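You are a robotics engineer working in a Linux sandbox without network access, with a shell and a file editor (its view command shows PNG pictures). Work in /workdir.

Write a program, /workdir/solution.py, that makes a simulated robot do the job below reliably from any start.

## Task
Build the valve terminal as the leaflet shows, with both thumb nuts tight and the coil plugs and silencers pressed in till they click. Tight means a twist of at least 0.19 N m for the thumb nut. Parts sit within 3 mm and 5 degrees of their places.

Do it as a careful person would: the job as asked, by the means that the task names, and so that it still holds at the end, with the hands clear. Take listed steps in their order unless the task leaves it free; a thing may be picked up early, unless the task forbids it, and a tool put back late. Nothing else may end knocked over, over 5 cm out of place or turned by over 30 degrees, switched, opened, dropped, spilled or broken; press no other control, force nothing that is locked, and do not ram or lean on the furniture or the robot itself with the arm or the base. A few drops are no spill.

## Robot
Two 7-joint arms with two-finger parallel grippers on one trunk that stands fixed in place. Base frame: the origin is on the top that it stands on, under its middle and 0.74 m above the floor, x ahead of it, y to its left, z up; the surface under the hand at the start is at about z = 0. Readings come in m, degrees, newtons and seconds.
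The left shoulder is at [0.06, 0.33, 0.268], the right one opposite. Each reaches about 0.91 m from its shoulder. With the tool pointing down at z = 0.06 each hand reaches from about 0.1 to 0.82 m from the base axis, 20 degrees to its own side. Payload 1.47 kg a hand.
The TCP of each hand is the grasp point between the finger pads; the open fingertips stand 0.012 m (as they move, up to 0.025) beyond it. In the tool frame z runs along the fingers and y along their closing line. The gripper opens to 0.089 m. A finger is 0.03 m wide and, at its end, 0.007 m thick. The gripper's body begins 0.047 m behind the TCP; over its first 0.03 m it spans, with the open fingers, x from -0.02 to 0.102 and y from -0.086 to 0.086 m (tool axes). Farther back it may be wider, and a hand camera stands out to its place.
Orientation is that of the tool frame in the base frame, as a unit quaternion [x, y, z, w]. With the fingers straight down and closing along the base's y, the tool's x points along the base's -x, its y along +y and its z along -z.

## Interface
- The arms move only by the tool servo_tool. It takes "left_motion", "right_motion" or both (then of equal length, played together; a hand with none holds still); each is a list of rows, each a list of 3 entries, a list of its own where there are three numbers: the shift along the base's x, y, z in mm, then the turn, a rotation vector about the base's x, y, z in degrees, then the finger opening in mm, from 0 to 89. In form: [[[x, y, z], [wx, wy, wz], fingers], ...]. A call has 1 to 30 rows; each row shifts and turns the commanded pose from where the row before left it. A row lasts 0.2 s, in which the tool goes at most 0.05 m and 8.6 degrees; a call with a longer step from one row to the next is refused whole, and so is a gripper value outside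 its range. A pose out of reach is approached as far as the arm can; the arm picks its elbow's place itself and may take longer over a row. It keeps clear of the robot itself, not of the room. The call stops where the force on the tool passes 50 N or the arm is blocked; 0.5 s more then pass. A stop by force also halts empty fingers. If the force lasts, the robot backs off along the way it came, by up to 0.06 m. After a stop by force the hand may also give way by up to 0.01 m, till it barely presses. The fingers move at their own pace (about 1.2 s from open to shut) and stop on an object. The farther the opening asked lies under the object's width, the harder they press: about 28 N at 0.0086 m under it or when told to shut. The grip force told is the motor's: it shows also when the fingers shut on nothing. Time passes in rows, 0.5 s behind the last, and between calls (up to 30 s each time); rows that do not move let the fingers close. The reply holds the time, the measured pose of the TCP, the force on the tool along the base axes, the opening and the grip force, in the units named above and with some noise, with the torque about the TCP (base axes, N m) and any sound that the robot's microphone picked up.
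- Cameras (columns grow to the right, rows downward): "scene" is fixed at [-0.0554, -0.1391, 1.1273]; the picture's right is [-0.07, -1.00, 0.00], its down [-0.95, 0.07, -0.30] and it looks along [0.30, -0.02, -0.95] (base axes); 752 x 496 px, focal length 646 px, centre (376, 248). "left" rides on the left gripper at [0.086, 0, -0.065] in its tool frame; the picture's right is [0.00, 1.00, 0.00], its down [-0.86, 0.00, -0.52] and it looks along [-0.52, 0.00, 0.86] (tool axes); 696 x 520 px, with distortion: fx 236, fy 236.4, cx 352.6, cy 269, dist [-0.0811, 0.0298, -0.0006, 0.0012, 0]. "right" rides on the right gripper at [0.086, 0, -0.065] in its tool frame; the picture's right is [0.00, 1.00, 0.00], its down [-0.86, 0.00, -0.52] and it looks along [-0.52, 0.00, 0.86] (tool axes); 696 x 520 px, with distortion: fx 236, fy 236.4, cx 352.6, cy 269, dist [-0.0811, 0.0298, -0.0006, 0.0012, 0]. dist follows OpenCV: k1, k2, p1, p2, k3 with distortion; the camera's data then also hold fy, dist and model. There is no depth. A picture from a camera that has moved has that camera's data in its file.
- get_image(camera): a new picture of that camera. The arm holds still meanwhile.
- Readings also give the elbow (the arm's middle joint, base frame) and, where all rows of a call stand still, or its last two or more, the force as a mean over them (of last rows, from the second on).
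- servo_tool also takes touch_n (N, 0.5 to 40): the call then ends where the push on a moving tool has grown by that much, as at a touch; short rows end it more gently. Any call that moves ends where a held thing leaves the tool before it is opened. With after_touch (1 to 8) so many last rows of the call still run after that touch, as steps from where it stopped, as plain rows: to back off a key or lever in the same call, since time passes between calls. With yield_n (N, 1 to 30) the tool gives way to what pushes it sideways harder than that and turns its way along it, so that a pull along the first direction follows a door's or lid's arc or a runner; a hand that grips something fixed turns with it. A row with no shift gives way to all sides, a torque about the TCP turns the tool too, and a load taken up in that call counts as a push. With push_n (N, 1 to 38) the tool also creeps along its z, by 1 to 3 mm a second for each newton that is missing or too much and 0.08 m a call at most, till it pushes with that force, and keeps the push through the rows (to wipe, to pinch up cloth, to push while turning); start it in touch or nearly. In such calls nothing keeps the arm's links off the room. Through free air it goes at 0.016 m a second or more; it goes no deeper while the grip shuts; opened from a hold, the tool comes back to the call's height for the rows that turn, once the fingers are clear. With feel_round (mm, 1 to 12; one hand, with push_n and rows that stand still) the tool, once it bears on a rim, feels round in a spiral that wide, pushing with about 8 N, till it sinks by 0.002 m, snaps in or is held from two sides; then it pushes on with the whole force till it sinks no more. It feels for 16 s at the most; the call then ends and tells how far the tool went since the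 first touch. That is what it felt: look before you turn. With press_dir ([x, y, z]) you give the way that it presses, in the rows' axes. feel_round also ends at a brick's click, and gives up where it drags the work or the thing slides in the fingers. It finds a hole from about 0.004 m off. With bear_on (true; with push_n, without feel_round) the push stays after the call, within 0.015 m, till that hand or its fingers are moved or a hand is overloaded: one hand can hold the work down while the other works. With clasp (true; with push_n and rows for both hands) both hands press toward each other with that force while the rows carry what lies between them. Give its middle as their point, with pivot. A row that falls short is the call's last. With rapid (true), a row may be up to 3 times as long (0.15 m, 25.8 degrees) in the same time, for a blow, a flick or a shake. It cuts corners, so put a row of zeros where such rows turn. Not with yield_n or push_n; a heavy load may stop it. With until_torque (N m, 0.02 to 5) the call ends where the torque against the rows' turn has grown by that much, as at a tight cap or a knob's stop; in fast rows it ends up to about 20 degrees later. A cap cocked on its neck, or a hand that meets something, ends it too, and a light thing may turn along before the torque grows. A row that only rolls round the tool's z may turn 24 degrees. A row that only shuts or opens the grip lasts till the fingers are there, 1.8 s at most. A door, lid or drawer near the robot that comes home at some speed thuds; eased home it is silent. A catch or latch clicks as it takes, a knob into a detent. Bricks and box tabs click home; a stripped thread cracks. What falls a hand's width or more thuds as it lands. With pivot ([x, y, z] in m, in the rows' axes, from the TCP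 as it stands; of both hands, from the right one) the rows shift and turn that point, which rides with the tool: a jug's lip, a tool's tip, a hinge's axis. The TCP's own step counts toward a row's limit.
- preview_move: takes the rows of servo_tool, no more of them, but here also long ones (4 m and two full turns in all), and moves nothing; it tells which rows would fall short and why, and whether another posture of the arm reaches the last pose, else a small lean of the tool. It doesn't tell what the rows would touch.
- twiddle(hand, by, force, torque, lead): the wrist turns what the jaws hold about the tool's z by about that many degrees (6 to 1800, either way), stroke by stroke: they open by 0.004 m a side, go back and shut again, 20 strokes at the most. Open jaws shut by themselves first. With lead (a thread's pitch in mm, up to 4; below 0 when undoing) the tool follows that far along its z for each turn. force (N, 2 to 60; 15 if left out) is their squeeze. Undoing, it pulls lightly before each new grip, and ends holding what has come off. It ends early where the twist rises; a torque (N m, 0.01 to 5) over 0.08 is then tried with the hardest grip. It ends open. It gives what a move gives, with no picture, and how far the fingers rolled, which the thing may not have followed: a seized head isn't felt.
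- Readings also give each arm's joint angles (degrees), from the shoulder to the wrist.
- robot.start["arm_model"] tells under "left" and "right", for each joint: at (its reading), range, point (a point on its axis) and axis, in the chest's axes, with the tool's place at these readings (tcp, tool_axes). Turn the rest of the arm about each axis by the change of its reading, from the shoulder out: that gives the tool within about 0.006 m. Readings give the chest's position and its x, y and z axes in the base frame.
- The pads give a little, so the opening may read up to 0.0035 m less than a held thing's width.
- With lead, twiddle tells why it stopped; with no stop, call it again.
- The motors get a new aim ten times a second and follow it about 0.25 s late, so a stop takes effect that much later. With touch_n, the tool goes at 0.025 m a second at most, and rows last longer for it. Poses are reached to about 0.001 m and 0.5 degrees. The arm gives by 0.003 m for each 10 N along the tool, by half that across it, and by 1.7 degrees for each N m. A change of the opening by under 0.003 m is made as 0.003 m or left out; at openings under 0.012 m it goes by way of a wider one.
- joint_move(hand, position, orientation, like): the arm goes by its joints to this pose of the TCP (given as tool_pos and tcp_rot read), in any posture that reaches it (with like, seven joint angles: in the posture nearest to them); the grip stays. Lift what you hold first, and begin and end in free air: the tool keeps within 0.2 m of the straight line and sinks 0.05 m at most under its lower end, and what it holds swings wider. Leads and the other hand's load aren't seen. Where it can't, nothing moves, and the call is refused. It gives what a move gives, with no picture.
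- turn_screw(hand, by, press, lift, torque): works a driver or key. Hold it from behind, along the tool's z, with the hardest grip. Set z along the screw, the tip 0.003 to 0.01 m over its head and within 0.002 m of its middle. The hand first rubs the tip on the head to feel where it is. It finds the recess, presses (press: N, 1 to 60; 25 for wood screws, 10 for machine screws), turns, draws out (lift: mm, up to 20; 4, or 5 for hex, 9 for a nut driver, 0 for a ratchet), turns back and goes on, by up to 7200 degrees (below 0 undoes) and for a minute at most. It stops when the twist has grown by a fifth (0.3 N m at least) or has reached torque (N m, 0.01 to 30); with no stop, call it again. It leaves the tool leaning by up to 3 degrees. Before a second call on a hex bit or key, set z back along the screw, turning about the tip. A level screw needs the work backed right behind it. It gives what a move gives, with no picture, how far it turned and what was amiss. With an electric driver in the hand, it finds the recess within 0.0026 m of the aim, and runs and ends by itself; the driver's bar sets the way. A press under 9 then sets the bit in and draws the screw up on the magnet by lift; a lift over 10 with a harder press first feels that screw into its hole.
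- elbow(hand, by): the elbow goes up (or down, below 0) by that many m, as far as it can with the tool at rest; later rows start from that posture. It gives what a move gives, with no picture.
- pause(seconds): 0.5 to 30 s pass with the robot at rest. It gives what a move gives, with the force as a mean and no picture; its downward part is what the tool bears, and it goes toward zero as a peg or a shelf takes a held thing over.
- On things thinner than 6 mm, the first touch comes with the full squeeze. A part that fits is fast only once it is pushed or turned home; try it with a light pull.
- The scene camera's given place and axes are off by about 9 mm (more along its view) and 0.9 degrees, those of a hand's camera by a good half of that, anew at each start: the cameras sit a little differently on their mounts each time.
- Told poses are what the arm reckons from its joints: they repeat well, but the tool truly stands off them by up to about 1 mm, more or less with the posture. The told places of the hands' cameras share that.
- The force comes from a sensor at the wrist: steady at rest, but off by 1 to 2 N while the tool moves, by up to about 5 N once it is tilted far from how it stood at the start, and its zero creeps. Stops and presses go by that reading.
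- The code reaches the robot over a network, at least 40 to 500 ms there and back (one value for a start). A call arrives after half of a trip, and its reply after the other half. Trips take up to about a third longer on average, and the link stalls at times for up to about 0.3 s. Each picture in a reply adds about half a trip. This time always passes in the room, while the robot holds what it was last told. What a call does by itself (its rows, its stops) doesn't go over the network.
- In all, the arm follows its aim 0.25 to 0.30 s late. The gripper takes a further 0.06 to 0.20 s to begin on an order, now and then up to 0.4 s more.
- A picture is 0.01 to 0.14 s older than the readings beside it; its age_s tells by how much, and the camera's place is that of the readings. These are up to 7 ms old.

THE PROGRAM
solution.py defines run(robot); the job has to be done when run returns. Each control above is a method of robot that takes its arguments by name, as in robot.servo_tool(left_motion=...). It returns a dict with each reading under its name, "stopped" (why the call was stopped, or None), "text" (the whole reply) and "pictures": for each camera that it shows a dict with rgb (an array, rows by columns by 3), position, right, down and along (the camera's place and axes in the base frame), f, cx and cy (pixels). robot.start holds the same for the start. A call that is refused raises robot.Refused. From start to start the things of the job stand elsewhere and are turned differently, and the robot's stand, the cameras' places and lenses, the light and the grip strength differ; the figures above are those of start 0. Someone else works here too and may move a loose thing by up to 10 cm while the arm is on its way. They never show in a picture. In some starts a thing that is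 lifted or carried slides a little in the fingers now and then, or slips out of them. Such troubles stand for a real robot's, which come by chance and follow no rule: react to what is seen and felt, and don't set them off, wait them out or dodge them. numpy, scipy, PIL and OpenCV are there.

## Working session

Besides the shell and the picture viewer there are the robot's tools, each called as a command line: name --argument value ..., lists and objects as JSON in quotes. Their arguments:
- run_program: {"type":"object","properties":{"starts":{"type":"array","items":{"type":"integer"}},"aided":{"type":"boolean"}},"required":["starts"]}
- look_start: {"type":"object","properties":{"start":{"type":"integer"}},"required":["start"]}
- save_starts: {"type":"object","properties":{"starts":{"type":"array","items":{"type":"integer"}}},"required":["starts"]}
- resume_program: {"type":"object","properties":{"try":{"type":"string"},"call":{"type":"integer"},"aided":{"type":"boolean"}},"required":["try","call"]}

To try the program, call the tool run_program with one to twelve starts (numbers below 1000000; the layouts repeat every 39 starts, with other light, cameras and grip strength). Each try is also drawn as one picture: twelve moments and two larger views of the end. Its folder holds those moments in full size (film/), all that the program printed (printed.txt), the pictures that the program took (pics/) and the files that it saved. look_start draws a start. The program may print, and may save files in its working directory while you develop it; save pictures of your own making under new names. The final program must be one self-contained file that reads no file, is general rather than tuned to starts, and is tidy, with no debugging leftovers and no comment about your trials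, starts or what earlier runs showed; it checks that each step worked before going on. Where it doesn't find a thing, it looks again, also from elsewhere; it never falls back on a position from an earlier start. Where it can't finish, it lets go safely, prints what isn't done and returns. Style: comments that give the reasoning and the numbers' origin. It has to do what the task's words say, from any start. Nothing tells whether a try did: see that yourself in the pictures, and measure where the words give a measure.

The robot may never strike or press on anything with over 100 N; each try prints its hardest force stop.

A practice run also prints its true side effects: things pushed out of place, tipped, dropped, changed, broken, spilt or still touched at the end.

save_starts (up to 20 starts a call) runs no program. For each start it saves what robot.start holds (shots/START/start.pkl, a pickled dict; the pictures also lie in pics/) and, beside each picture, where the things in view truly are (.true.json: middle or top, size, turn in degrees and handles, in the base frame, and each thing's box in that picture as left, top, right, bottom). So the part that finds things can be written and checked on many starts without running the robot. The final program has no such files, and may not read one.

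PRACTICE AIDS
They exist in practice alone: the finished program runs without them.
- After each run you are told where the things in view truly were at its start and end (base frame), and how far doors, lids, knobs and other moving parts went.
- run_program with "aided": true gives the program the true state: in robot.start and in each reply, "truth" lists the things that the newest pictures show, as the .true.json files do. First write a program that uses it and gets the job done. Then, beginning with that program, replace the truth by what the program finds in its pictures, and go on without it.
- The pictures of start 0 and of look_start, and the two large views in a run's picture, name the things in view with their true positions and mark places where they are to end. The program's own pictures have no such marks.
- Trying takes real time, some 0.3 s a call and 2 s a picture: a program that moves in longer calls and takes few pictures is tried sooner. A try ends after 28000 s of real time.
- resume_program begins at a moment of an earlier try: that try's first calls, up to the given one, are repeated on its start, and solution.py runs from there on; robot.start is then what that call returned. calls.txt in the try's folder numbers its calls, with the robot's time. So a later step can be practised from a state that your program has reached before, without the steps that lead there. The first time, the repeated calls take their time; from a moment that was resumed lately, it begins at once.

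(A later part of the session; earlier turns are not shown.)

View /workdir/v/out.png

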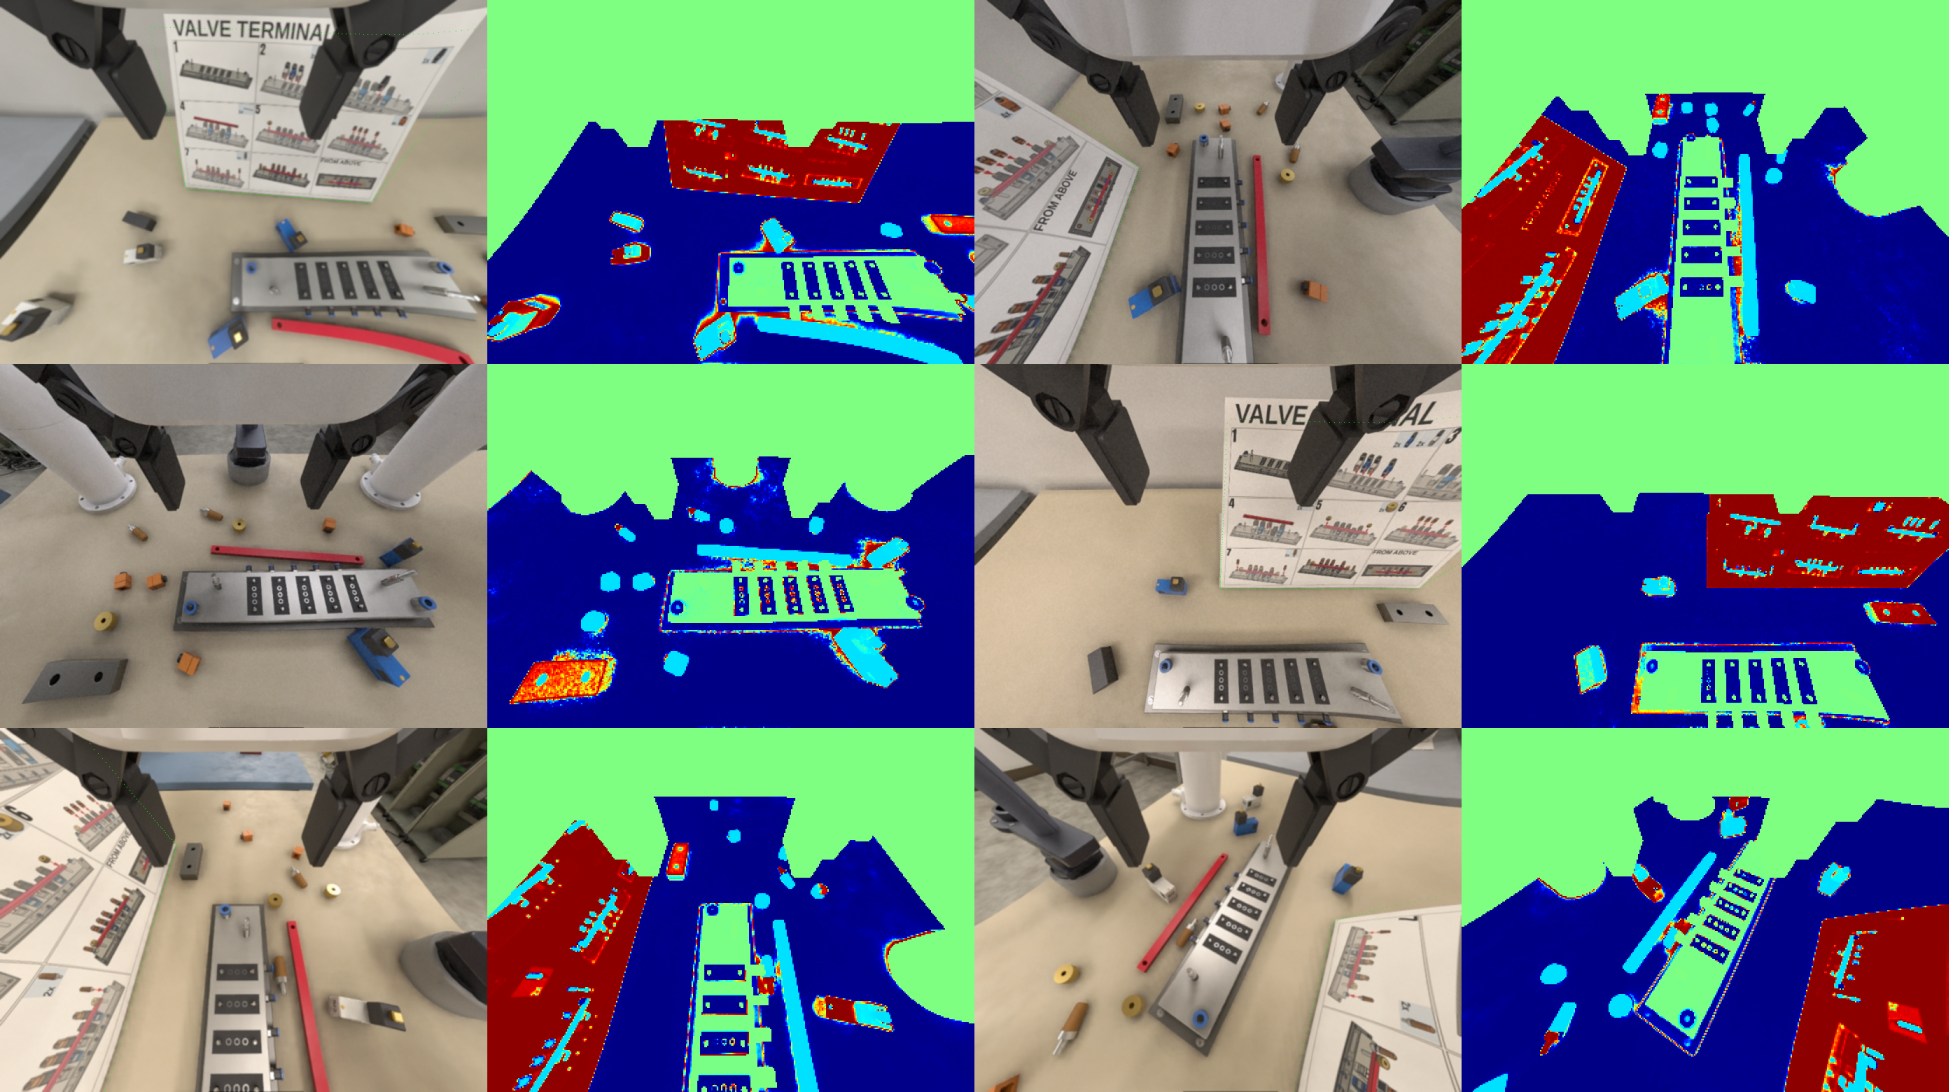

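```bash
cd /workdir; ls; wc -l src/*.py dev/*.py; cat src/00_head.py src/10_shapes.py
```

```text
build.py
dev
lg.sh
mont.py
pics
runs
shots
solution.py
src
start0
v
    89 src/00_head.py
   192 src/10_shapes.py
    51 src/20_parts.py
   138 src/30_robot.py
   134 src/40_vision.py
   102 src/45_evidence.py
   219 src/50_motion.py
    83 src/55_grasps.py
   140 src/60_plans.py
    83 src/65_manifold.py
   112 src/70_lookout.py
    78 dev/ba.py
    79 dev/ba2.py
    31 dev/col1.py
    11 dev/colplot.py
    20 dev/colplot2.py
    30 dev/colstat.py
    46 dev/core.py
    60 dev/devlib.py
    82 dev/dims.py
    23 dev/dims2.py
    45 dev/dims3.py
    13 dev/dims4.py
    43 dev/fm.py
    10 dev/leaf.py
    23 dev/leaf2.py
    42 dev/mech1.py
    52 dev/mech2.py
    15 dev/mech3.py
    11 dev/recal.py
    33 dev/rect.py
    27 dev/selfc.py
    14 dev/show.py
    38 dev/t1.py
     9 dev/t10.py
    17 dev/t11.py
    13 dev/t12.py
    14 dev/t13.py
     5 dev/t14.py
    16 dev/t15.py
    11 dev/t16.py
     9 dev/t17.py
    12 dev/t2.py
    11 dev/t3.py
    12 dev/t4.py
     5 dev/t5.py
    14 dev/t6.py
     5 dev/t7.py
    13 dev/t8.py
     6 dev/t9.py
    35 dev/truthfit.py
     4 dev/und.py
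    12 dev/x1.py
    52 dev/xlib.py
  2444 total
"""Builds the valve terminal of the leaflet with two arms and their hand cameras.

Lengths are millimetres, angles degrees, forces newtons; a pose is a 4 x 4 matrix.
"""
import functools
import itertools
from collections import namedtuple

import cv2
import numpy as np
from scipy.optimize import least_squares
from scipy.sparse.csgraph import dijkstra
from scipy.spatial.transform import Rotation

X, Y, Z = np.eye(3)


class Setback(Exception):
    """A step did not work out; the caller may look again and try anew."""


# ---------------------------------------------------------------- poses

def shift(x=0.0, y=0.0, z=0.0):
    pose = np.eye(4)
    pose[:3, 3] = x, y, z
    return pose


def turn(vector):
    """The rotation about a vector by as many degrees as it is long."""
    pose = np.eye(4)
    pose[:3, :3] = cv2.Rodrigues(np.radians(np.asarray(vector, float)))[0]
    return pose


def frame(x, y, z, origin):
    """The pose with these axes, made exactly square."""
    u, _, v = np.linalg.svd(np.column_stack([x, y, z]))
    pose = shift(*origin)
    pose[:3, :3] = u @ v
    return pose


def inverse(pose):
    back = np.eye(4)
    back[:3, :3] = pose[:3, :3].T
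    back[:3, 3] = -pose[:3, 3] @ pose[:3, :3]
    return back


def apply(pose, points):
    """Points (n x 3) moved by one pose, or by each of a stack of poses."""
    points = np.asarray(points, float)
    if points.ndim == 1:
        return pose[..., :3, :3] @ points + pose[..., :3, 3]
    return points @ np.swapaxes(pose[..., :3, :3], -1, -2) + pose[..., None, :3, 3]


def difference(start, end):
    """The shift and the rotation vector, in base axes, from one pose to another."""
    spin = Rotation.from_matrix(end[..., :3, :3] @ np.swapaxes(start[..., :3, :3], -1, -2))
    return np.concatenate([end[..., :3, 3] - start[..., :3, 3], spin.as_rotvec(degrees=True)], -1)


def moved(pose, step):
    """The pose after a step as difference() gives it."""
    result = turn(step[3:]) @ pose
    result[:3, 3] = pose[:3, 3] + step[:3]
    return result


def raised(pose, height):
    return shift(z=height) @ pose


def length(vectors):
    return np.linalg.norm(vectors, axis=-1)


def unit(vectors):
    return vectors / np.maximum(length(vectors), 1e-9)[..., None]


def heading(pose):
    """The angle of a pose's x axis about the vertical."""
    return np.degrees(np.arctan2(pose[1, 0], pose[0, 0]))


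# ---------------------------------------------------------------- colours and shapes

# Each material as the hand cameras show it, measured against the table so that light and camera drop out.
# Shade and glare change how bright and how saturated it looks, but not its hue. The columns are:
# hue, its scatter; log brightness and saturation in deep shade, and in glare; the saturation's scatter.
PALETTE = {"table": (39, 0.013, -0.60, 0.18, 0.22, 0.12, 0.020), "light": (39, 0.020, -0.80, 0.14, 0.50, -0.01, 0.035),
           "dark": (40, 0.025, -1.40, 0.13, 0.00, 0.00, 0.050), "black": (30, 0.040, -1.80, 0.14, -0.70, 0.00, 0.065),
           "brass": (42, 0.040, -1.00, 0.62, 0.50, 0.34, 0.120), "brown": (29, 0.020, -1.00, 0.68, -0.35, 0.48, 0.075),
           "orange": (23, 0.022, -1.20, 0.86, -0.05, 0.70, 0.130), "red": (-3, 0.060, -1.40, 1.10, -0.05, 0.85, 0.270),
           "blue": (-140, 0.040, -1.30, 0.60, -0.10, 0.65, 0.230)}

# A box, or an upright rod, with rounded edges. Without a colour it only hides things and is in the way.
Solid = namedtuple("Solid", "is_rod centre half colour rounding")


def box(xs, ys, zs, colour=None, rounding=0.0):
    low, high = np.sort([xs, ys, zs]).T.astype(float)
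    return Solid(False, (low + high) / 2, (high - low) / 2, colour, rounding)


def rod(x, y, radius, zs, colour=None, rounding=0.0):
    return box((x - radius, x + radius), (y - radius, y + radius), zs, colour, rounding)._replace(is_rod=True)


def spheres_in(solid, radius):
    """Spheres (x, y, z, r) of at most this radius that fill a solid."""
    radius = min(radius, solid.half.min())
    reach = solid.half - radius
    lines = [np.linspace(-a, a, int(np.ceil(2 * a / (1.4 * radius) - 1e-6)) + 1) for a in reach]
    centres = np.array(list(itertools.product(*lines)))
    if solid.is_rod:
        centres[:, :2] *= np.minimum(1, reach[0] / np.maximum(length(centres[:, :2]), 1e-9))[:, None]
    return np.column_stack([centres + solid.centre, np.full(len(centres), radius)])


def carry(pose, spheres):
    """Spheres moved by one pose or by each of a stack of poses."""
    centres = apply(pose, spheres[:, :3])
    return np.concatenate([centres, np.broadcast_to(spheres[:, 3:], centres.shape[:-1] + (1,))], -1)


class Obstacles:
    """Posed solids, kept in arrays for distances and lines of sight."""

    def __init__(self, posed):
        posed = list(posed)
        self.into = np.array([inverse(pose @ shift(*s.centre)) for pose, s in posed]).reshape(-1, 4, 4)
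        self.centre = np.array([apply(pose, s.centre) for pose, s in posed]).reshape(-1, 3)
        self.half = np.array([s.half for _, s in posed]).reshape(-1, 3)
        self.is_rod = np.array([s.is_rod for _, s in posed], bool)
        self.extent = np.einsum("mji,mj->mi", np.abs(self.into[:, :3, :3]), self.half)

    def clearance(self, spheres, most=40.0):
        """For each set of spheres (... x n x 4), its least distance from any solid, capped at most."""
        flat = spheres.reshape(-1, 4)
        least = np.full(len(flat), most)
        low, high = flat[:, :3] - flat[:, 3:] - most, flat[:, :3] + flat[:, 3:] + most
        near = ((self.centre + self.extent > low.min(0)) & (self.centre - self.extent < high.max(0))).all(1)
        for k in np.flatnonzero(near):
            rows = np.flatnonzero(((high > self.centre[k] - self.extent[k])
                                   & (low < self.centre[k] + self.extent[k])).all(1))
            local = np.abs(apply(self.into[k], flat[rows, :3]))
            if self.is_rod[k]:
                local = np.column_stack([length(local[:, :2]), local[:, 2]])
            beyond = local - self.half[k, 3 - local.shape[1]:]
            distance = length(np.maximum(beyond, 0)) + np.minimum(beyond.max(1), 0) - flat[rows, 3]
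            least[rows] = np.minimum(least[rows], distance)
        return least.reshape(spheres.shape[:-1]).min(-1)

    def cast(self, eye, rays, grown=0.0, owners=-1):
        """How far each ray from the eye goes till it meets a solid (taken larger by grown) other than its owner, and which."""
        depth, struck = np.full(len(rays), np.inf), np.full(len(rays), -1)
        to_centre, radius = self.centre - eye, length(self.half + abs(grown))
        least = np.sqrt(np.maximum((to_centre ** 2).sum(1) - radius ** 2, 0)) - 1e9 * (length(to_centre) < radius)
        near = to_centre @ rays.T > least[:, None]
        for k in np.flatnonzero(near.any(1) & (self.half + grown > 0).all(1)):
            rows = np.flatnonzero(near[k] & (owners != k))
            start, half = apply(self.into[k], eye), self.half[k] + grown
            way = self.into[k, :3, :3] @ rays[rows].T + 1e-12
            first, second = (-half - start)[:, None] / way, (half - start)[:, None] / way
            enter, leave = np.minimum(first, second).max(0), np.maximum(first, second).min(0)
            if self.is_rod[k]:
                square = (way[:2] ** 2).sum(0)
                middle = -(start[:2] @ way[:2]) / square
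                root = np.sqrt(np.maximum(middle ** 2 - (start[:2] @ start[:2] - half[0] ** 2) / square, 0))
                enter, leave = np.maximum(enter, middle - root), np.minimum(leave, middle + root)
            nearer = (enter < leave) & (leave > 0) & (enter < depth[rows])
            depth[rows[nearer]], struck[rows[nearer]] = enter[nearer], k
        return depth, struck

    def hide(self, eye, points, grown=0.0, owners=-1):
        """Which points lie behind a solid, seen from the eye."""
        return self.cast(eye, unit(points - eye), grown, owners)[0] < length(points - eye) - 0.3


def steps_along(half, spacing):
    """Even steps from -half to half, none at the very ends."""
    count = max(1, round(2 * half / spacing)) if half > 0 else 0
    return (np.arange(count) + 0.5) * 2 * half / max(count, 1) - half


def lattice(count):
    """Points spread evenly, and in no rows, over the square from -1 to 1."""
    order = np.arange(max(1, round(count))) + 0.5
    return 2 * np.column_stack([order / len(order), order * 0.618034 % 1]) - 1


def spoke(angle):
    return np.array([np.cos(angle), np.sin(angle), 0.0])


def edge_samples(solid, spacing):
    """Rows of a point on an edge and the normals of the two faces that meet there."""
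    centre, half = solid.centre, solid.half
    clear = half - solid.rounding - 0.8  # the blur rounds off corners
    if solid.is_rod:  # its side counts as many narrow faces, so that two of their edges outline it
        radius, facet = half[0], np.pi / 24
        rims = [np.r_[centre + radius * spoke(a) + end * half[2] * Z, spoke(a), end * Z]
                for end in (-1, 1) for a in steps_along(np.pi, spacing / radius)]
        return rims + [np.r_[centre + radius * spoke(a) + t * Z, spoke(a - facet), spoke(a + facet)]
                       for a in steps_along(np.pi, 2 * facet) for t in steps_along(clear[2], spacing)]
    return [np.r_[centre + half * (first * a + second * b) + t * c, first * a, second * b]
            for a, b, c in ((X, Y, Z), (Y, Z, X), (Z, X, Y)) for first, second in itertools.product((-1, 1), repeat=2)
            for t in steps_along(clear @ c, spacing)]


def face_samples(solid, patch):
    """Rows of a point on a face and the face's normal times the area, about one patch, that the point stands for."""
    centre, half = solid.centre, solid.half
    if solid.is_rod:
        radius, side, end = half[0], 4 * np.pi * half[0] * half[2], np.pi * half[0] ** 2
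        round_it, on_it = lattice(side / patch), lattice(end / patch)
        rows = [np.r_[centre + radius * spoke(np.pi * v) + u * half[2] * Z, spoke(np.pi * v) * side / len(round_it)]
                for u, v in round_it]
        return rows + [np.r_[centre + radius * np.sqrt((u + 1) / 2) * spoke(np.pi * v) + way * half[2] * Z,
                             way * Z * end / len(on_it)] for way in (-1, 1) for u, v in on_it]
    rows = []
    for a, b, c in ((X, Y, Z), (Y, Z, X), (Z, X, Y)):
        area = 4 * (half @ a) * (half @ b)
        points = lattice(area / patch)
        rows += [np.r_[centre + half * (u * a + v * b + way * c), way * c * area / len(points)]
                 for way in (-1, 1) for u, v in points]
    return rows


BEARINGS = np.array([np.sqrt(1 - u * u) * spoke(np.pi * v) + u * Z for u, v in lattice(120)])  # all round a sphere


class Shape:
    """A rigid thing made of solids, with points along its edges and over its faces for matching pictures."""

    def __init__(self, name, solids, spacing=1.0):
        self.name, self.solids = name, solids
        low = np.min([s.centre - s.half for s in solids], 0)
        high = np.max([s.centre + s.half for s in solids], 0)
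        self.bounds = box(*zip(low, high))
        self.middle = self.bounds.centre
        self.own = Obstacles((np.eye(4), s) for s in solids)
        painted = [(index, solid) for index, solid in enumerate(solids) if solid.colour]

        edges = np.array([np.append(row, index) for index, solid in painted for row in edge_samples(solid, spacing)])
        self.edge_points, self.edge_sides = edges[:, :3], edges[:, 3:9].reshape(-1, 2, 3)
        self.edge_solid = edges[:, 9].astype(int)
        is_corner = (self.edge_sides[:, 0] * self.edge_sides[:, 1]).sum(1) < 0.5
        self.edge_rounding = np.array([solid.rounding for solid in solids])[self.edge_solid] * is_corner

        patch = sum(8 * solid.half @ np.roll(solid.half, 1) for _, solid in painted) / 320  # about 300 points in all
        faces = [(row, list(PALETTE).index(solid.colour)) for _, solid in painted for row in face_samples(solid, patch)]
        rows, self.face_colours = map(np.array, zip(*faces))
        self.face_points, self.face_areas = rows[:, :3], rows[:, 3:]

    def _unhidden(self):
        lifted = self.face_points + 0.2 * unit(self.face_areas)
        return np.array([~self.own.hide(self.middle + 2000 * way, lifted) | (self.face_areas @ way < 0) for way in BEARINGS])

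    def apparent_areas(self, eyes):
        """How large each face point's patch looks from each of some eyes in the shape's frame."""
        ways = unit(eyes - self.middle)
        return (ways @ self.face_areas.T).clip(0) * self._unhidden[(ways @ BEARINGS.T).argmax(1)]

    def outline(self, eye):
        """The visible outline of each solid from an eye in the shape's frame: points, outward ways, solids."""
        facing = (self.edge_sides @ eye - np.einsum("nsi,ni->ns", self.edge_sides, self.edge_points)) > 0
        rows = np.flatnonzero(facing[:, 0] != facing[:, 1])
        points, sides = self.edge_points[rows], self.edge_sides[rows]
        outward = unit(np.cross(np.cross(sides[:, 0], sides[:, 1]), points - eye))
        outward *= np.sign((outward * sides.sum(1)).sum(1))[:, None]
        points = points + self.edge_rounding[rows, None] * (outward - sides.sum(1))
        seen = ~np.any([self.own.hide(eye, points + aside * outward - unit(points - eye), -0.05, self.edge_solid[rows])
                        for aside in (-0.3, 0.7)], 0)
        return points[seen], outward[seen], self.edge_solid[rows][seen], np.cross(sides[:, 0], sides[:, 1])[seen]
```

```bash
cd /workdir; cat src/20_parts.py src/30_robot.py
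```

```text
# ---------------------------------------------------------------- the kit, as measured in close pictures

# The manifold's frame: origin on the table under its middle, x from station 1 to 5, y to the back.
DECK = 30.0
STATIONS = [-72.0, -36.0, 0.0, 36.0, 72.0]
STUDS = [(-121.8, -11.9), (121.8, -11.9)]
PORTS = [(-155.0, 18.0), (155.0, 18.0)]
SLEEVE_TOP, STUD_TOP, PORT_TOP = 59.0, 81.0, 46.4

GASKETS = Shape("gaskets", [box((x - 10.3, x + 10.3), (-26.3, 26.3), (DECK, DECK + 0.15), "black") for x in STATIONS], spacing=2.0)
MANIFOLD = Shape("manifold", [
    box((-188.2, 188.2), (-45, 45), (0, 5), "dark", 0.6),
    box((-170, 170), (-34, 34), (5, DECK), "light", 1.6),
    *GASKETS.solids,
    *[rod(x, y, 2.5, (DECK, DECK + 6)) for x in STATIONS for y in (-19.5, 19.5)],
    *[rod(x, y, 5.0, (DECK, SLEEVE_TOP)) for x, y in STUDS],
    *[rod(x, y, 3.0, (SLEEVE_TOP, STUD_TOP)) for x, y in STUDS],
    *[rod(x, y, 8.0, (DECK, PORT_TOP - 4)) for x, y in PORTS],
    *[rod(x, y, 8.0, (PORT_TOP - 4, PORT_TOP), "blue", 0.5) for x, y in PORTS],
    *[box((x - 1, x + 11), (-53, -33), (10, 24)) for x in STATIONS]], spacing=2.0)

# Each part's frame stands as the part does when fitted, with the origin under its middle.
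COIL_Y, COIL_TOP, SPIGOT_TOP = 16.0, 52.0, 59.2


def valve(name, colour):
    return Shape(name, [
        box((-10.9, 10.9), (-26.8, 26.8), (0, 30), colour, 0.8),
        box((-10.7, 10.7), (COIL_Y - 10.7, COIL_Y + 10.7), (30, COIL_TOP), "black", 1.5),
        box((-4.3, 4.3), (COIL_Y - 4.3, COIL_Y + 4.3), (COIL_TOP, SPIGOT_TOP), "brass", 1.0)])


WHITE_VALVE, BLUE_VALVE = valve("white valve", "light"), valve("blue valve", "blue")
BLOCK = Shape("blanking block", [box((-10.9, 10.9), (-26.8, 26.8), (0, 30), "black", 0.8)])
BAR = Shape("clamp bar", [box((-132.8, 132.8), (-6.9, 6.9), (0, 10), "red", 0.5),
                          *[rod(x, 0, 3.6, (10, 10.1), "red") for x, _ in STUDS]], spacing=1.5)
NUT = Shape("thumb nut", [rod(0, 0, 12.3, (0, 17), "brass", 0.5)])
PLUG = Shape("coil plug", [box((-8.85, 8.85), (-8.85, 8.85), (0, 21.9), "orange", 0.6), rod(0, 0, 5.2, (21.9, 27), "black", 0.8)])
SILENCER = Shape("silencer", [rod(0, 0, 3.8, (0, 12), "light", 0.8), rod(0, 0, 8.5, (12, 18), "light", 0.3),
                              rod(0, 0, 7.5, (18, 50), "brown", 2.0)])
HOLDER = Shape("silencer holder", [box((-45, 45), (-16, 16), (0, 18), "dark", 0.5)], spacing=1.5)


LEAFLET = Shape("leaflet", [box((-210, 210), (0, 1), (0, 282), "light")], spacing=5.0)  # one of the tent's two sheets

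# The work place round the manifold: the table's top, the wall behind it, and the side tables with what stands on them.
TABLE = box((-615, 615), (-380, 415), (-30, 0), "table")
SURROUNDINGS = [box((-1500, 1500), (415, 700), (0, 1500)),
                box((-1500, -650), (-600, 415), (0, 300)), box((650, 1500), (-600, 415), (0, 300))]
# The leaflet stands like a tent about 260 behind the manifold, turned by up to 15 degrees; till it is found, this is kept free.
LEAFLET_ZONE = [(shift(y=100) @ turn(-20 * X), box((-290, 290), (0, 40), (0, 285))), (np.eye(4), box((-290, 290), (200, 415), (0, 268)))]
# ---------------------------------------------------------------- the robot's body

DOWN = np.diag([-1.0, 1.0, -1.0, 1.0])  # fingers down, the camera on the robot's side
WIDEST = 89.0
FINGER_HALF = 15.0


def tip_reach(opening):
    """How far the fingertips stand beyond the TCP: they swing on 55 mm links, 12 mm out when open, 25 at most."""
    return np.sqrt(55.0 ** 2 - (opening / 2 - 9.0) ** 2) - 29.8


def finger_solids(opening):
    """Both fingers with their knuckles in the tool frame, each with the sphere size that models it."""
    tip, inner = tip_reach(opening), opening / 2
    pieces = [(FINGER_HALF, 0, 7, -16, 0, 3.5), (FINGER_HALF + 1, 0, 13, -42, -16, 6.5),
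              (18, 0, 20, -60, -40, 10), (12, 15, 50, -76, -52, 12)]
    return [(box((-wide, wide), (side * (inner + near), side * (inner + far)), (tip + back, tip + front)), radius)
            for side in (-1, 1) for wide, near, far, back, front, radius in pieces]


# The gripper's body and wrist, its camera with the stalk, and the box on its other side.
HAND_BODY = np.vstack([
    spheres_in(box((-24, 24), (-58, 58), (-100, -47)), 22), spheres_in(box((-35, 35), (-52, 52), (-160, -90)), 35),
    spheres_in(rod(0, 0, 44, (-280, -130)), 44), spheres_in(box((68, 106), (-19, 19), (-88, -47)), 15),
    [[45, 0, -115, 14], [65, 0, -100, 14]], spheres_in(box((-62, -28), (-24, 24), (-124, -74)), 14)])


HAND_HULL = np.array([[0, 0, -10, 62], [0, 0, -95, 75], [86, 0, -68, 34]], float)  # all of it, roughly


@functools.lru_cache
def hand_spheres(opening):
    corners = [(x, side * (opening / 2 + y), tip_reach(opening), 0)
               for x in (-FINGER_HALF, FINGER_HALF) for side in (-1, 1) for y in (0, 7)]
    return np.vstack([spheres_in(solid, radius) for solid, radius in finger_solids(opening)] + [corners, HAND_BODY])


# The trunk: its round foot, the bracket on it, and the room that its mast takes up.
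TRUNK = [rod(0, 0, 50, (0, 70)), box((-105, 62), (-32, 32), (55, 100)), box((-330, -20), (-45, 45), (90, 900))]


class Chain:
    """One arm's kinematics, from the model that the robot tells."""

    def __init__(self, model, chest):
        self.rest = np.array(model["at"])
        self.low, self.high = np.array(model["range"]).T
        self.points = apply(chest, 1000 * np.array(model["point"]))
        self.axes = unit(np.array(model["axis"]) @ chest[:3, :3].T)
        self.tool = chest @ frame(*model["tool_axes"], 1000 * np.array(model["tcp"]))
        self.cross = np.cross(np.eye(3), self.axes[:, None])
        self.shoulder = self.points[0]
        x, y, z = self.shoulder
        self.column = [rod(x, y, 66, (0, 16)), rod(x, y, 54, (0, z)), rod(x, y, 72, (z - 55, z + 55)),
                       box((x - 115, x), (y - 25, y + 25), (0, 50))]

    def links(self, joints):
        """How each of the seven links has moved from its told rest, for a stack of postures."""
        angle = np.radians(joints - self.rest)[..., None, None]
        each = np.zeros(joints.shape + (4, 4))
        each[..., :3, :3] = np.eye(3) + np.sin(angle) * self.cross + (1 - np.cos(angle)) * (self.cross @ self.cross)
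        each[..., :3, 3] = self.points - (each[..., :3, :3] @ self.points[..., None])[..., 0]
        each[..., 3, 3] = 1
        for k in range(1, 7):
            each[:, k] = each[:, k - 1] @ each[:, k]
        return each

    def joint_places(self, links):
        return (links[..., :3, :3] @ self.points[..., None])[..., 0] + links[..., :3, 3]

    def tool_poses(self, joints):
        return self.links(joints)[:, 6] @ self.tool

    def solve(self, targets, joints, steps, easing=0):
        """Damped least squares from a stack of postures; also tells which of them got there.

        In the first few steps, as many as easing says, the elbow swings to take joints away from their ends.
        """
        lever = 250.0  # mm that count as much as a radian
        for step in range(steps + 1):
            links = self.links(joints)
            tool = links[:, 6] @ self.tool
            error = difference(tool, np.broadcast_to(targets, tool.shape))
            arrived = (length(error[:, :3]) < 0.3) & (length(error[:, 3:]) < 0.1)
            if step == steps or (arrived.all() and step >= easing):
                return joints, arrived
            error[:, 3:] = np.radians(error[:, 3:]) * lever
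            axes = (links[..., :3, :3] @ self.axes[..., None])[..., 0]
            slope = np.concatenate([np.cross(axes, tool[:, None, :3, 3] - self.joint_places(links)), axes * lever], -1)
            normal = np.swapaxes(slope, 1, 2) @ slope + 60.0 * np.eye(6)
            wish = 0.7 * np.radians(np.clip(joints, self.low + 30, self.high - 30) - joints)[..., None] * (step < easing)
            change = np.degrees(wish + slope @ np.linalg.solve(normal, error[..., None] - np.swapaxes(slope, 1, 2) @ wish))[..., 0]
            joints = joints + change * np.minimum(1, 35 / np.maximum(np.abs(change).max(1), 1e-9))[:, None]

    def postures(self, target):
        """Postures all round the elbow's circle that reach a pose, with the wrist bent either way."""
        way = target[:3, 3] - self.shoulder
        bearing = np.degrees(np.arctan2(way[1], way[0]))
        sense = np.sign(self.axes[0, 2])  # the two arms count their roll joints in opposite senses
        seeds = np.array([[sense * (bearing + swing), -20 - 0.5 * abs(swing), -sense * swing, 135, roll, bend, 0.0]
                          for swing in (-85, -65, -45, -25, -10, 0, 10, 25, 45, 65, 85)
                          for roll, bend in ((-sense * swing, 70), (90, 60), (-90, 60), (180 + sense * swing, -30))])
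        tools = self.tool_poses(seeds)
        flange = (self.links(seeds)[:, 6, :3, :3] @ self.axes[6] * tools[:, :3, 2]).sum(1)
        seeds[:, 6] = flange * np.degrees(np.arctan2(tools[:, :3, 1] @ target[:3, 0], tools[:, :3, 0] @ target[:3, 0]))
        joints, arrived = self.solve(target, seeds, 22)
        joints = joints[arrived]
        twin = joints.copy()  # the shoulder reaches the same place bent the other way
        twin[:, [0, 2]] += 180
        twin[:, 1] *= -1
        middle = (self.low + self.high) / 2
        joints = (np.vstack([joints, twin]) - middle + 180) % 360 - 180 + middle
        cramped = joints[np.abs(self.slack(joints)) < 25]
        if len(cramped):
            eased, arrived = self.solve(target, cramped, 12, easing=8)
            joints = np.vstack([joints, eased[arrived]])
        return joints[self.slack(joints) > 0]

    def slack(self, joints):
        """How far the joint nearest to the end of its range is from it."""
        return np.minimum(joints - self.low, self.high - joints).min(-1)

    def elbow_lean(self, joints):
        """By how many degrees the arm's plane leans from the upright."""
        places = self.joint_places(self.links(joints))
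        normal = unit(np.cross(places[:, 3] - self.shoulder, places[:, 5] - self.shoulder))
        return np.degrees(np.arcsin(normal[:, 2]))

    def arm_spheres(self, joints):
        """Spheres round the links, from the upper arm (first five) by the forearm to the wrist (last three)."""
        places = self.joint_places(self.links(joints))
        layout = [(1, 2, 0.45, 62), (1, 2, 0.7, 62), (2, 3, 0.0, 65), (2, 3, 1.0, 85), (3, 4, 0.25, 75),
                  (3, 4, 0.5, 65), (3, 4, 0.75, 65), (3, 4, 1.0, 72)]
        return np.stack([np.column_stack([places[:, a] + part * (places[:, b] - places[:, a]), np.full(len(places), r)])
                         for a, b, part, r in layout], 1)
```

```bash
cd /workdir; cat src/40_vision.py src/45_evidence.py
```

```text
# ---------------------------------------------------------------- pictures

class Camera:
    """A hand camera: its lens, and where it sits on the hand, as told and as measured."""

    def __init__(self, picture, tool):
        self.focal = np.array([picture["f"], picture.get("fy", picture["f"])])
        self.centre = np.array([picture["cx"], picture["cy"]]) - 0.5  # told from the first pixel's corner
        self.distortion = np.array(picture.get("dist", np.zeros(5)), float)
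        self.told_mount = inverse(tool) @ self.told_pose(picture)
        self.mount = self.told_mount.copy()
        rows, columns = np.asarray(picture["rgb"]).shape[:2]
        self.coarse_rays = self.rays(np.stack(np.meshgrid(np.arange(0.5, columns, 2), np.arange(0.5, rows, 2)), -1))
        self.table_colour = None

    @staticmethod
    def told_pose(picture):
        return frame(picture["right"], picture["down"], picture["along"], 1000 * np.array(picture["position"]))

    def pixels(self, points):
        """Where points in the camera's frame show; those far outside the lens's field go far outside the picture."""
        k1, k2, p1, p2, k3 = self.distortion.tolist()
        depth = np.maximum(points[..., 2], 1e-3)
        x, y = np.clip(points[..., 0] / depth, -3, 3), np.clip(points[..., 1] / depth, -3, 3)
        r2 = x * x + y * y
        radial = 1 + r2 * (k1 + r2 * (k2 + r2 * k3))
        bent = [x * radial + 2 * p1 * x * y + p2 * (r2 + 2 * x * x), y * radial + p1 * (r2 + 2 * y * y) + 2 * p2 * x * y]
        return np.stack(bent, -1) * self.focal + self.centre

    def rays(self, pixels):
        flat = ((np.asarray(pixels, float) - self.centre) / self.focal).reshape(-1, 1, 2)
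        straight = cv2.undistortPointsIter(flat, np.eye(3), self.distortion, None, None, (cv2.TERM_CRITERIA_COUNT, 20, 0))
        return unit(np.column_stack([straight[:, 0], np.ones(len(flat))]))


class View:
    """One picture, with the pose and the opening of the hand that took it."""

    def __init__(self, camera, picture, opening):
        self.camera, self.opening = camera, opening
        self.tool = camera.told_pose(picture) @ inverse(camera.told_mount)
        self.rgb = cv2.GaussianBlur(np.asarray(picture["rgb"], np.float32), (0, 0), 0.6)
        self.size = np.array(self.rgb.shape[1::-1])

    @property
    def pose(self):
        return self.tool @ self.camera.mount

    @property
    def eye(self):
        return self.pose[:3, 3]

    def pixels(self, points):
        return self.camera.pixels(apply(inverse(self.pose), points))

    def shows(self, pixels, border=3):
        return ((pixels >= border) & (pixels < self.size - 1 - border)).all(-1)

    def on_level(self, pixels, height):
        """Where the rays through these pixels meet a level plane."""
        rays = self.camera.rays(pixels) @ self.pose[:3, :3].T
        return self.eye + rays * ((height - self.eye[2]) / np.minimum(rays[:, 2], -1e-3))[:, None]

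    def sample(self, image, pixels):
        """The image's values at pixels (rows x columns x 2)."""
        return cv2.remap(image, pixels.astype(np.float32), None, cv2.INTER_LINEAR, borderMode=cv2.BORDER_REPLICATE)


# Where the picture's edges lie from a shape's outline: for each outline point its miss in pixels,
# how the outline moves when the point does (pixels per mm, base axes), and a weight of 0 to 1.
Match = namedtuple("Match", "points slopes misses weights solids")


def match_edges(view, shape, pose, cover, reach):
    """Looks across the outline, up to reach pixels either way, for the step in colour that belongs to it."""
    points, outward, solids, along = shape.outline(apply(inverse(pose), view.eye))
    points, outward, along = apply(pose, points), outward @ pose[:3, :3].T, unit(along) @ pose[:3, :3].T
    pixels = view.pixels(points)
    keep = view.shows(pixels)
    keep[keep] = ~cover.hide(view.eye, points[keep] - 2 * unit(points[keep] - view.eye), 0.6)
    points, outward, along, solids, pixels = points[keep], outward[keep], along[keep], solids[keep], pixels[keep]
    if not len(points):
        return Match(points, points, np.zeros(0), np.zeros(0), solids)
    motion = np.stack([(view.pixels(points + 0.05 * axis) - pixels) / 0.05 for axis in (X, Y, Z)], -1)
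    tangent = unit((motion @ along[..., None])[..., 0])
    normal = tangent[:, ::-1] * (1, -1)
    normal *= np.sign((normal * (motion @ outward[..., None])[..., 0]).sum(1))[:, None]

    offsets = np.arange(-np.ceil(reach) - 1, np.ceil(reach) + 1.25, 0.5)
    across = pixels[:, None] + offsets[:, None] * normal[:, None]
    profile = sum(view.sample(view.rgb, across + side * tangent[:, None]) for side in (-0.8, 0, 0.8)) / 3
    step = length(profile[:, 2:] - profile[:, :-2])
    before, strength, after = step[:, :-2], step[:, 1:-1], step[:, 2:]
    # Grain makes steps of 2 to 3 grey levels a pixel; beyond 10 an edge is as sure as it gets.
    merit = (strength >= before) * (strength > after) * strength / (strength + 10)
    merit = merit * np.exp(-0.5 * (offsets[2:-2] / (0.7 * reach)) ** 2)
    rows, best = np.arange(len(points)), merit.argmax(1)
    a, b, c = before[rows, best], strength[rows, best], after[rows, best]
    misses = offsets[2:-2][best] + 0.25 * np.clip((a - c) / np.minimum(a - 2 * b + c, -1e-6), -1, 1)
    weights = (merit[rows, best] > 0) * np.clip((b - 3) / 9, 0, 1)
    return Match(points, (normal[:, None] @ motion)[:, 0], misses, weights, solids)


def normal_equations(match, pivot, reach):
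    """Robust least-squares terms for a shift (mm) and a turn (degrees) of the matched points about a pivot."""
    slopes = np.hstack([match.slopes, np.radians(np.cross(match.points - pivot, match.slopes))])
    # Neighbouring points share their errors, so each counts as if it were good to a pixel only.
    weights = match.weights / (1 + (match.misses / (0.3 * reach)) ** 2) ** 2
    return slopes.T @ (slopes * weights[:, None]), slopes.T @ (weights * match.misses)


def stiffness(spread, axes=np.eye(4)):
    """The information that says: off by about spread (three shifts, three turns) along and about these axes."""
    both = np.kron(np.eye(2), axes[:3, :3])
    return both @ np.diag(1 / np.square(spread, dtype=float)) @ both.T


def fit_pose(shape, pose, sights, prior, reaches=(4, 3, 2, 2, 1.5, 1.5), expected=None):
    """Moves a pose till the outline lies on the edges in all sights, each a view with what covers the thing there.

    The prior holds the thing's middle near the expected pose, or near the first guess.
    """
    to_middle = shift(*shape.middle)
    middle, anchor = pose @ to_middle, (pose if expected is None else expected) @ to_middle
    for reach in reaches:
        hessian, pull = prior.copy(), prior @ difference(middle, anchor)
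        for view, cover in sights:
            match = match_edges(view, shape, middle @ inverse(to_middle), cover, reach)
            more_hessian, more_pull = normal_equations(match, middle[:3, 3], reach)
            hessian, pull = hessian + more_hessian, pull + more_pull
        middle = moved(middle, np.linalg.solve(hessian, pull))
    return middle @ inverse(to_middle)


# ---------------------------------------------------------------- telling things by their colours

SHADES = np.array(list(PALETTE.values()), np.float32)
STRAY = 1.5  # the density of colours that belong to no material, such as a blurred edge's; the materials' peak at 10 to 900


def density(tones, colours):
    """How common these tones (two chroma axes and log brightness) are on these materials."""
    hue, hue_scatter, dim, dim_saturation, bright, bright_saturation, scatter = np.moveaxis(SHADES[colours], -1, 0)
    cosine, sine = np.cos(np.radians(hue)), np.sin(np.radians(hue))
    u, v, light = np.moveaxis(tones, -1, 0)
    within = np.clip(light, dim, bright)
    saturation = dim_saturation + (within - dim) * ((bright_saturation - dim_saturation) / (bright - dim))
    off = (((v * cosine - u * sine) / hue_scatter) ** 2 + ((u * cosine + v * sine - saturation) / scatter) ** 2
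           + ((light - within) / 0.12) ** 2)
    return (1 + off / 6) ** -5 / (2 * np.pi * hue_scatter * scatter * (bright - dim))


class Evidence:
    """A picture read against the known scene, which is drawn at half size: how far off each pixel is, and how well explained."""

    def __init__(self, view, posed):
        self.view, self.posed = view, []
        self.rays = view.camera.coarse_rays @ view.pose[:3, :3].T
        self.shape = tuple(view.size[::-1] // 2)
        self.depth, self.colours = np.full(self.shape, np.inf), np.full(self.shape, -1)
        self.paint(posed)
        small = cv2.resize(view.rgb, self.shape[::-1], interpolation=cv2.INTER_AREA)
        table = small[(self.colours == 0) & (self.depth < 600)]
        if len(table) > 4000 or view.camera.table_colour is None:
            view.camera.table_colour = np.median(table if len(table) else small.reshape(-1, 3), axis=0)
        # Against a true grey, the table's beige has 7 % more red and 13 % less blue than green.
        rgb = (view.rgb + 6) * (np.float32([1.07, 1, 0.87]) / (view.camera.table_colour + 6))
        light = rgb.mean(2, keepdims=True)
        self.tones = np.dstack([rgb / light @ np.float32([[0.816, 0], [-0.408, 0.707], [-0.408, -0.707]]), np.log(light)])
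        self.coarse_tones = cv2.resize(self.tones, self.shape[::-1], interpolation=cv2.INTER_AREA)

    def paint(self, posed):
        """Draws more solids into the known scene."""
        self.posed += posed
        depth, struck = Obstacles(posed).cast(self.view.eye, self.rays)
        colours = np.array([list(PALETTE).index(solid.colour) if solid.colour else -1 for _, solid in posed] + [-1])
        nearer = depth.reshape(self.shape) < self.depth
        self.depth[nearer], self.colours[nearer] = depth.reshape(self.shape)[nearer], colours[struck].reshape(self.shape)[nearer]

    @staticmethod
    def gain(tones, colours, known):
        """From -1 to 1, how much better a material explains a tone than the known one; 0 where none is known."""
        new, old = density(tones, colours), density(tones, known)
        return (new - old - 0.3 * STRAY) / (new + old + STRAY) * (known >= 0)

    def weigh(self, shape, poses):
        """For a stack of a shape's poses: the area that each explains, the area that can be judged, and its whole apparent area."""
        relative = (inverse(self.view.pose) @ poses).astype(np.float32)
        areas = shape.apparent_areas(-(relative[:, None, :3, 3] @ relative[:, :3, :3])[:, 0])
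        which, sample = np.nonzero(areas)
        points = apply(relative, shape.face_points)[which, sample].astype(np.float32)
        pixels = self.view.camera.pixels(points)
        column, row = np.clip(pixels + 0.5, 0, self.view.size - 1).astype(int).T
        known = self.colours[row // 2, column // 2]
        judged = self.view.shows(pixels) & (length(points) < self.depth[row // 2, column // 2] + 4) & (known >= 0)
        weights = areas[which, sample] * judged
        gains = self.gain(self.tones[row, column], shape.face_colours[sample], known)
        return np.bincount(which, weights * gains, len(poses)), np.bincount(which, weights, len(poses)), areas.sum(1)

    def patches(self, colours, least_area):
        """The pixels of each patch near enough to make out that one of these materials explains far better, largest first."""
        gains = np.max([self.gain(self.coarse_tones, list(PALETTE).index(colour), self.colours) for colour in colours], 0)
        # Round each known outline lies a fringe of blur, and of what the drawing misses.
        fringe = cv2.morphologyEx(self.colours.astype(np.int16), cv2.MORPH_GRADIENT, np.ones((3, 3))) > 0
        mask = ((gains > 0.5) & ~fringe & (self.depth < FARTHEST)).astype(np.uint8)
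        count, labels = cv2.connectedComponents(cv2.morphologyEx(mask, cv2.MORPH_OPEN, np.ones((2, 2))))
        areas = np.bincount(labels.ravel(), (2 * self.depth.clip(0, FARTHEST) * self.view.camera.coarse_rays[:, 2].reshape(self.shape) ** 1.5
                                             / self.view.camera.focal[0]).ravel() ** 2)
        return [np.flatnonzero(labels == k) for k in np.argsort(-areas[1:]) + 1 if areas[k] > least_area]


FARTHEST = 560.0  # from there a plug is seven pixels wide


def planar(values):
    """A stack of poses from rows of x, y and a turn about z."""
    poses = np.tile(np.eye(4), (len(values), 1, 1))
    cosine, sine = np.cos(np.radians(values[:, 2])), np.sin(np.radians(values[:, 2]))
    poses[:, :2, 3], poses[:, 0, 0], poses[:, 0, 1], poses[:, 1, 0], poses[:, 1, 1] = values[:, :2], cosine, -sine, sine, cosine
    return poses


def climb(merit, values, radius, rounds=6, flips=False):
    """Breeds rows of x, y and turn towards the highest merit, for a shape of this radius; gives the best row and its merit."""
    chance = np.random.default_rng(0)
    merits = merit(values)
    for step in np.geomspace(3, 0.7, rounds):
        best = np.argsort(-merits)[:12]
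        parents, (first, second, third) = values[best], chance.integers(len(best), size=(3, 70))
        # The difference of two good rows points along the ridge that they lie on; a flip tries the shape's other ways round.
        between = parents[second] - parents[third]
        between[:, 2] = (between[:, 2] + 45) % 90 - 45
        children = parents[first // 2] + between * chance.random((70, 1)) + chance.normal(0, step, (70, 3)) * (1, 1, 60 / radius)
        children[:15, 2] += flips * 90 * chance.integers(1, 4, 15)
        values, merits = np.vstack([parents, children]), np.append(merits[best], merit(children))
    return values[merits.argmax()], merits.max()
```

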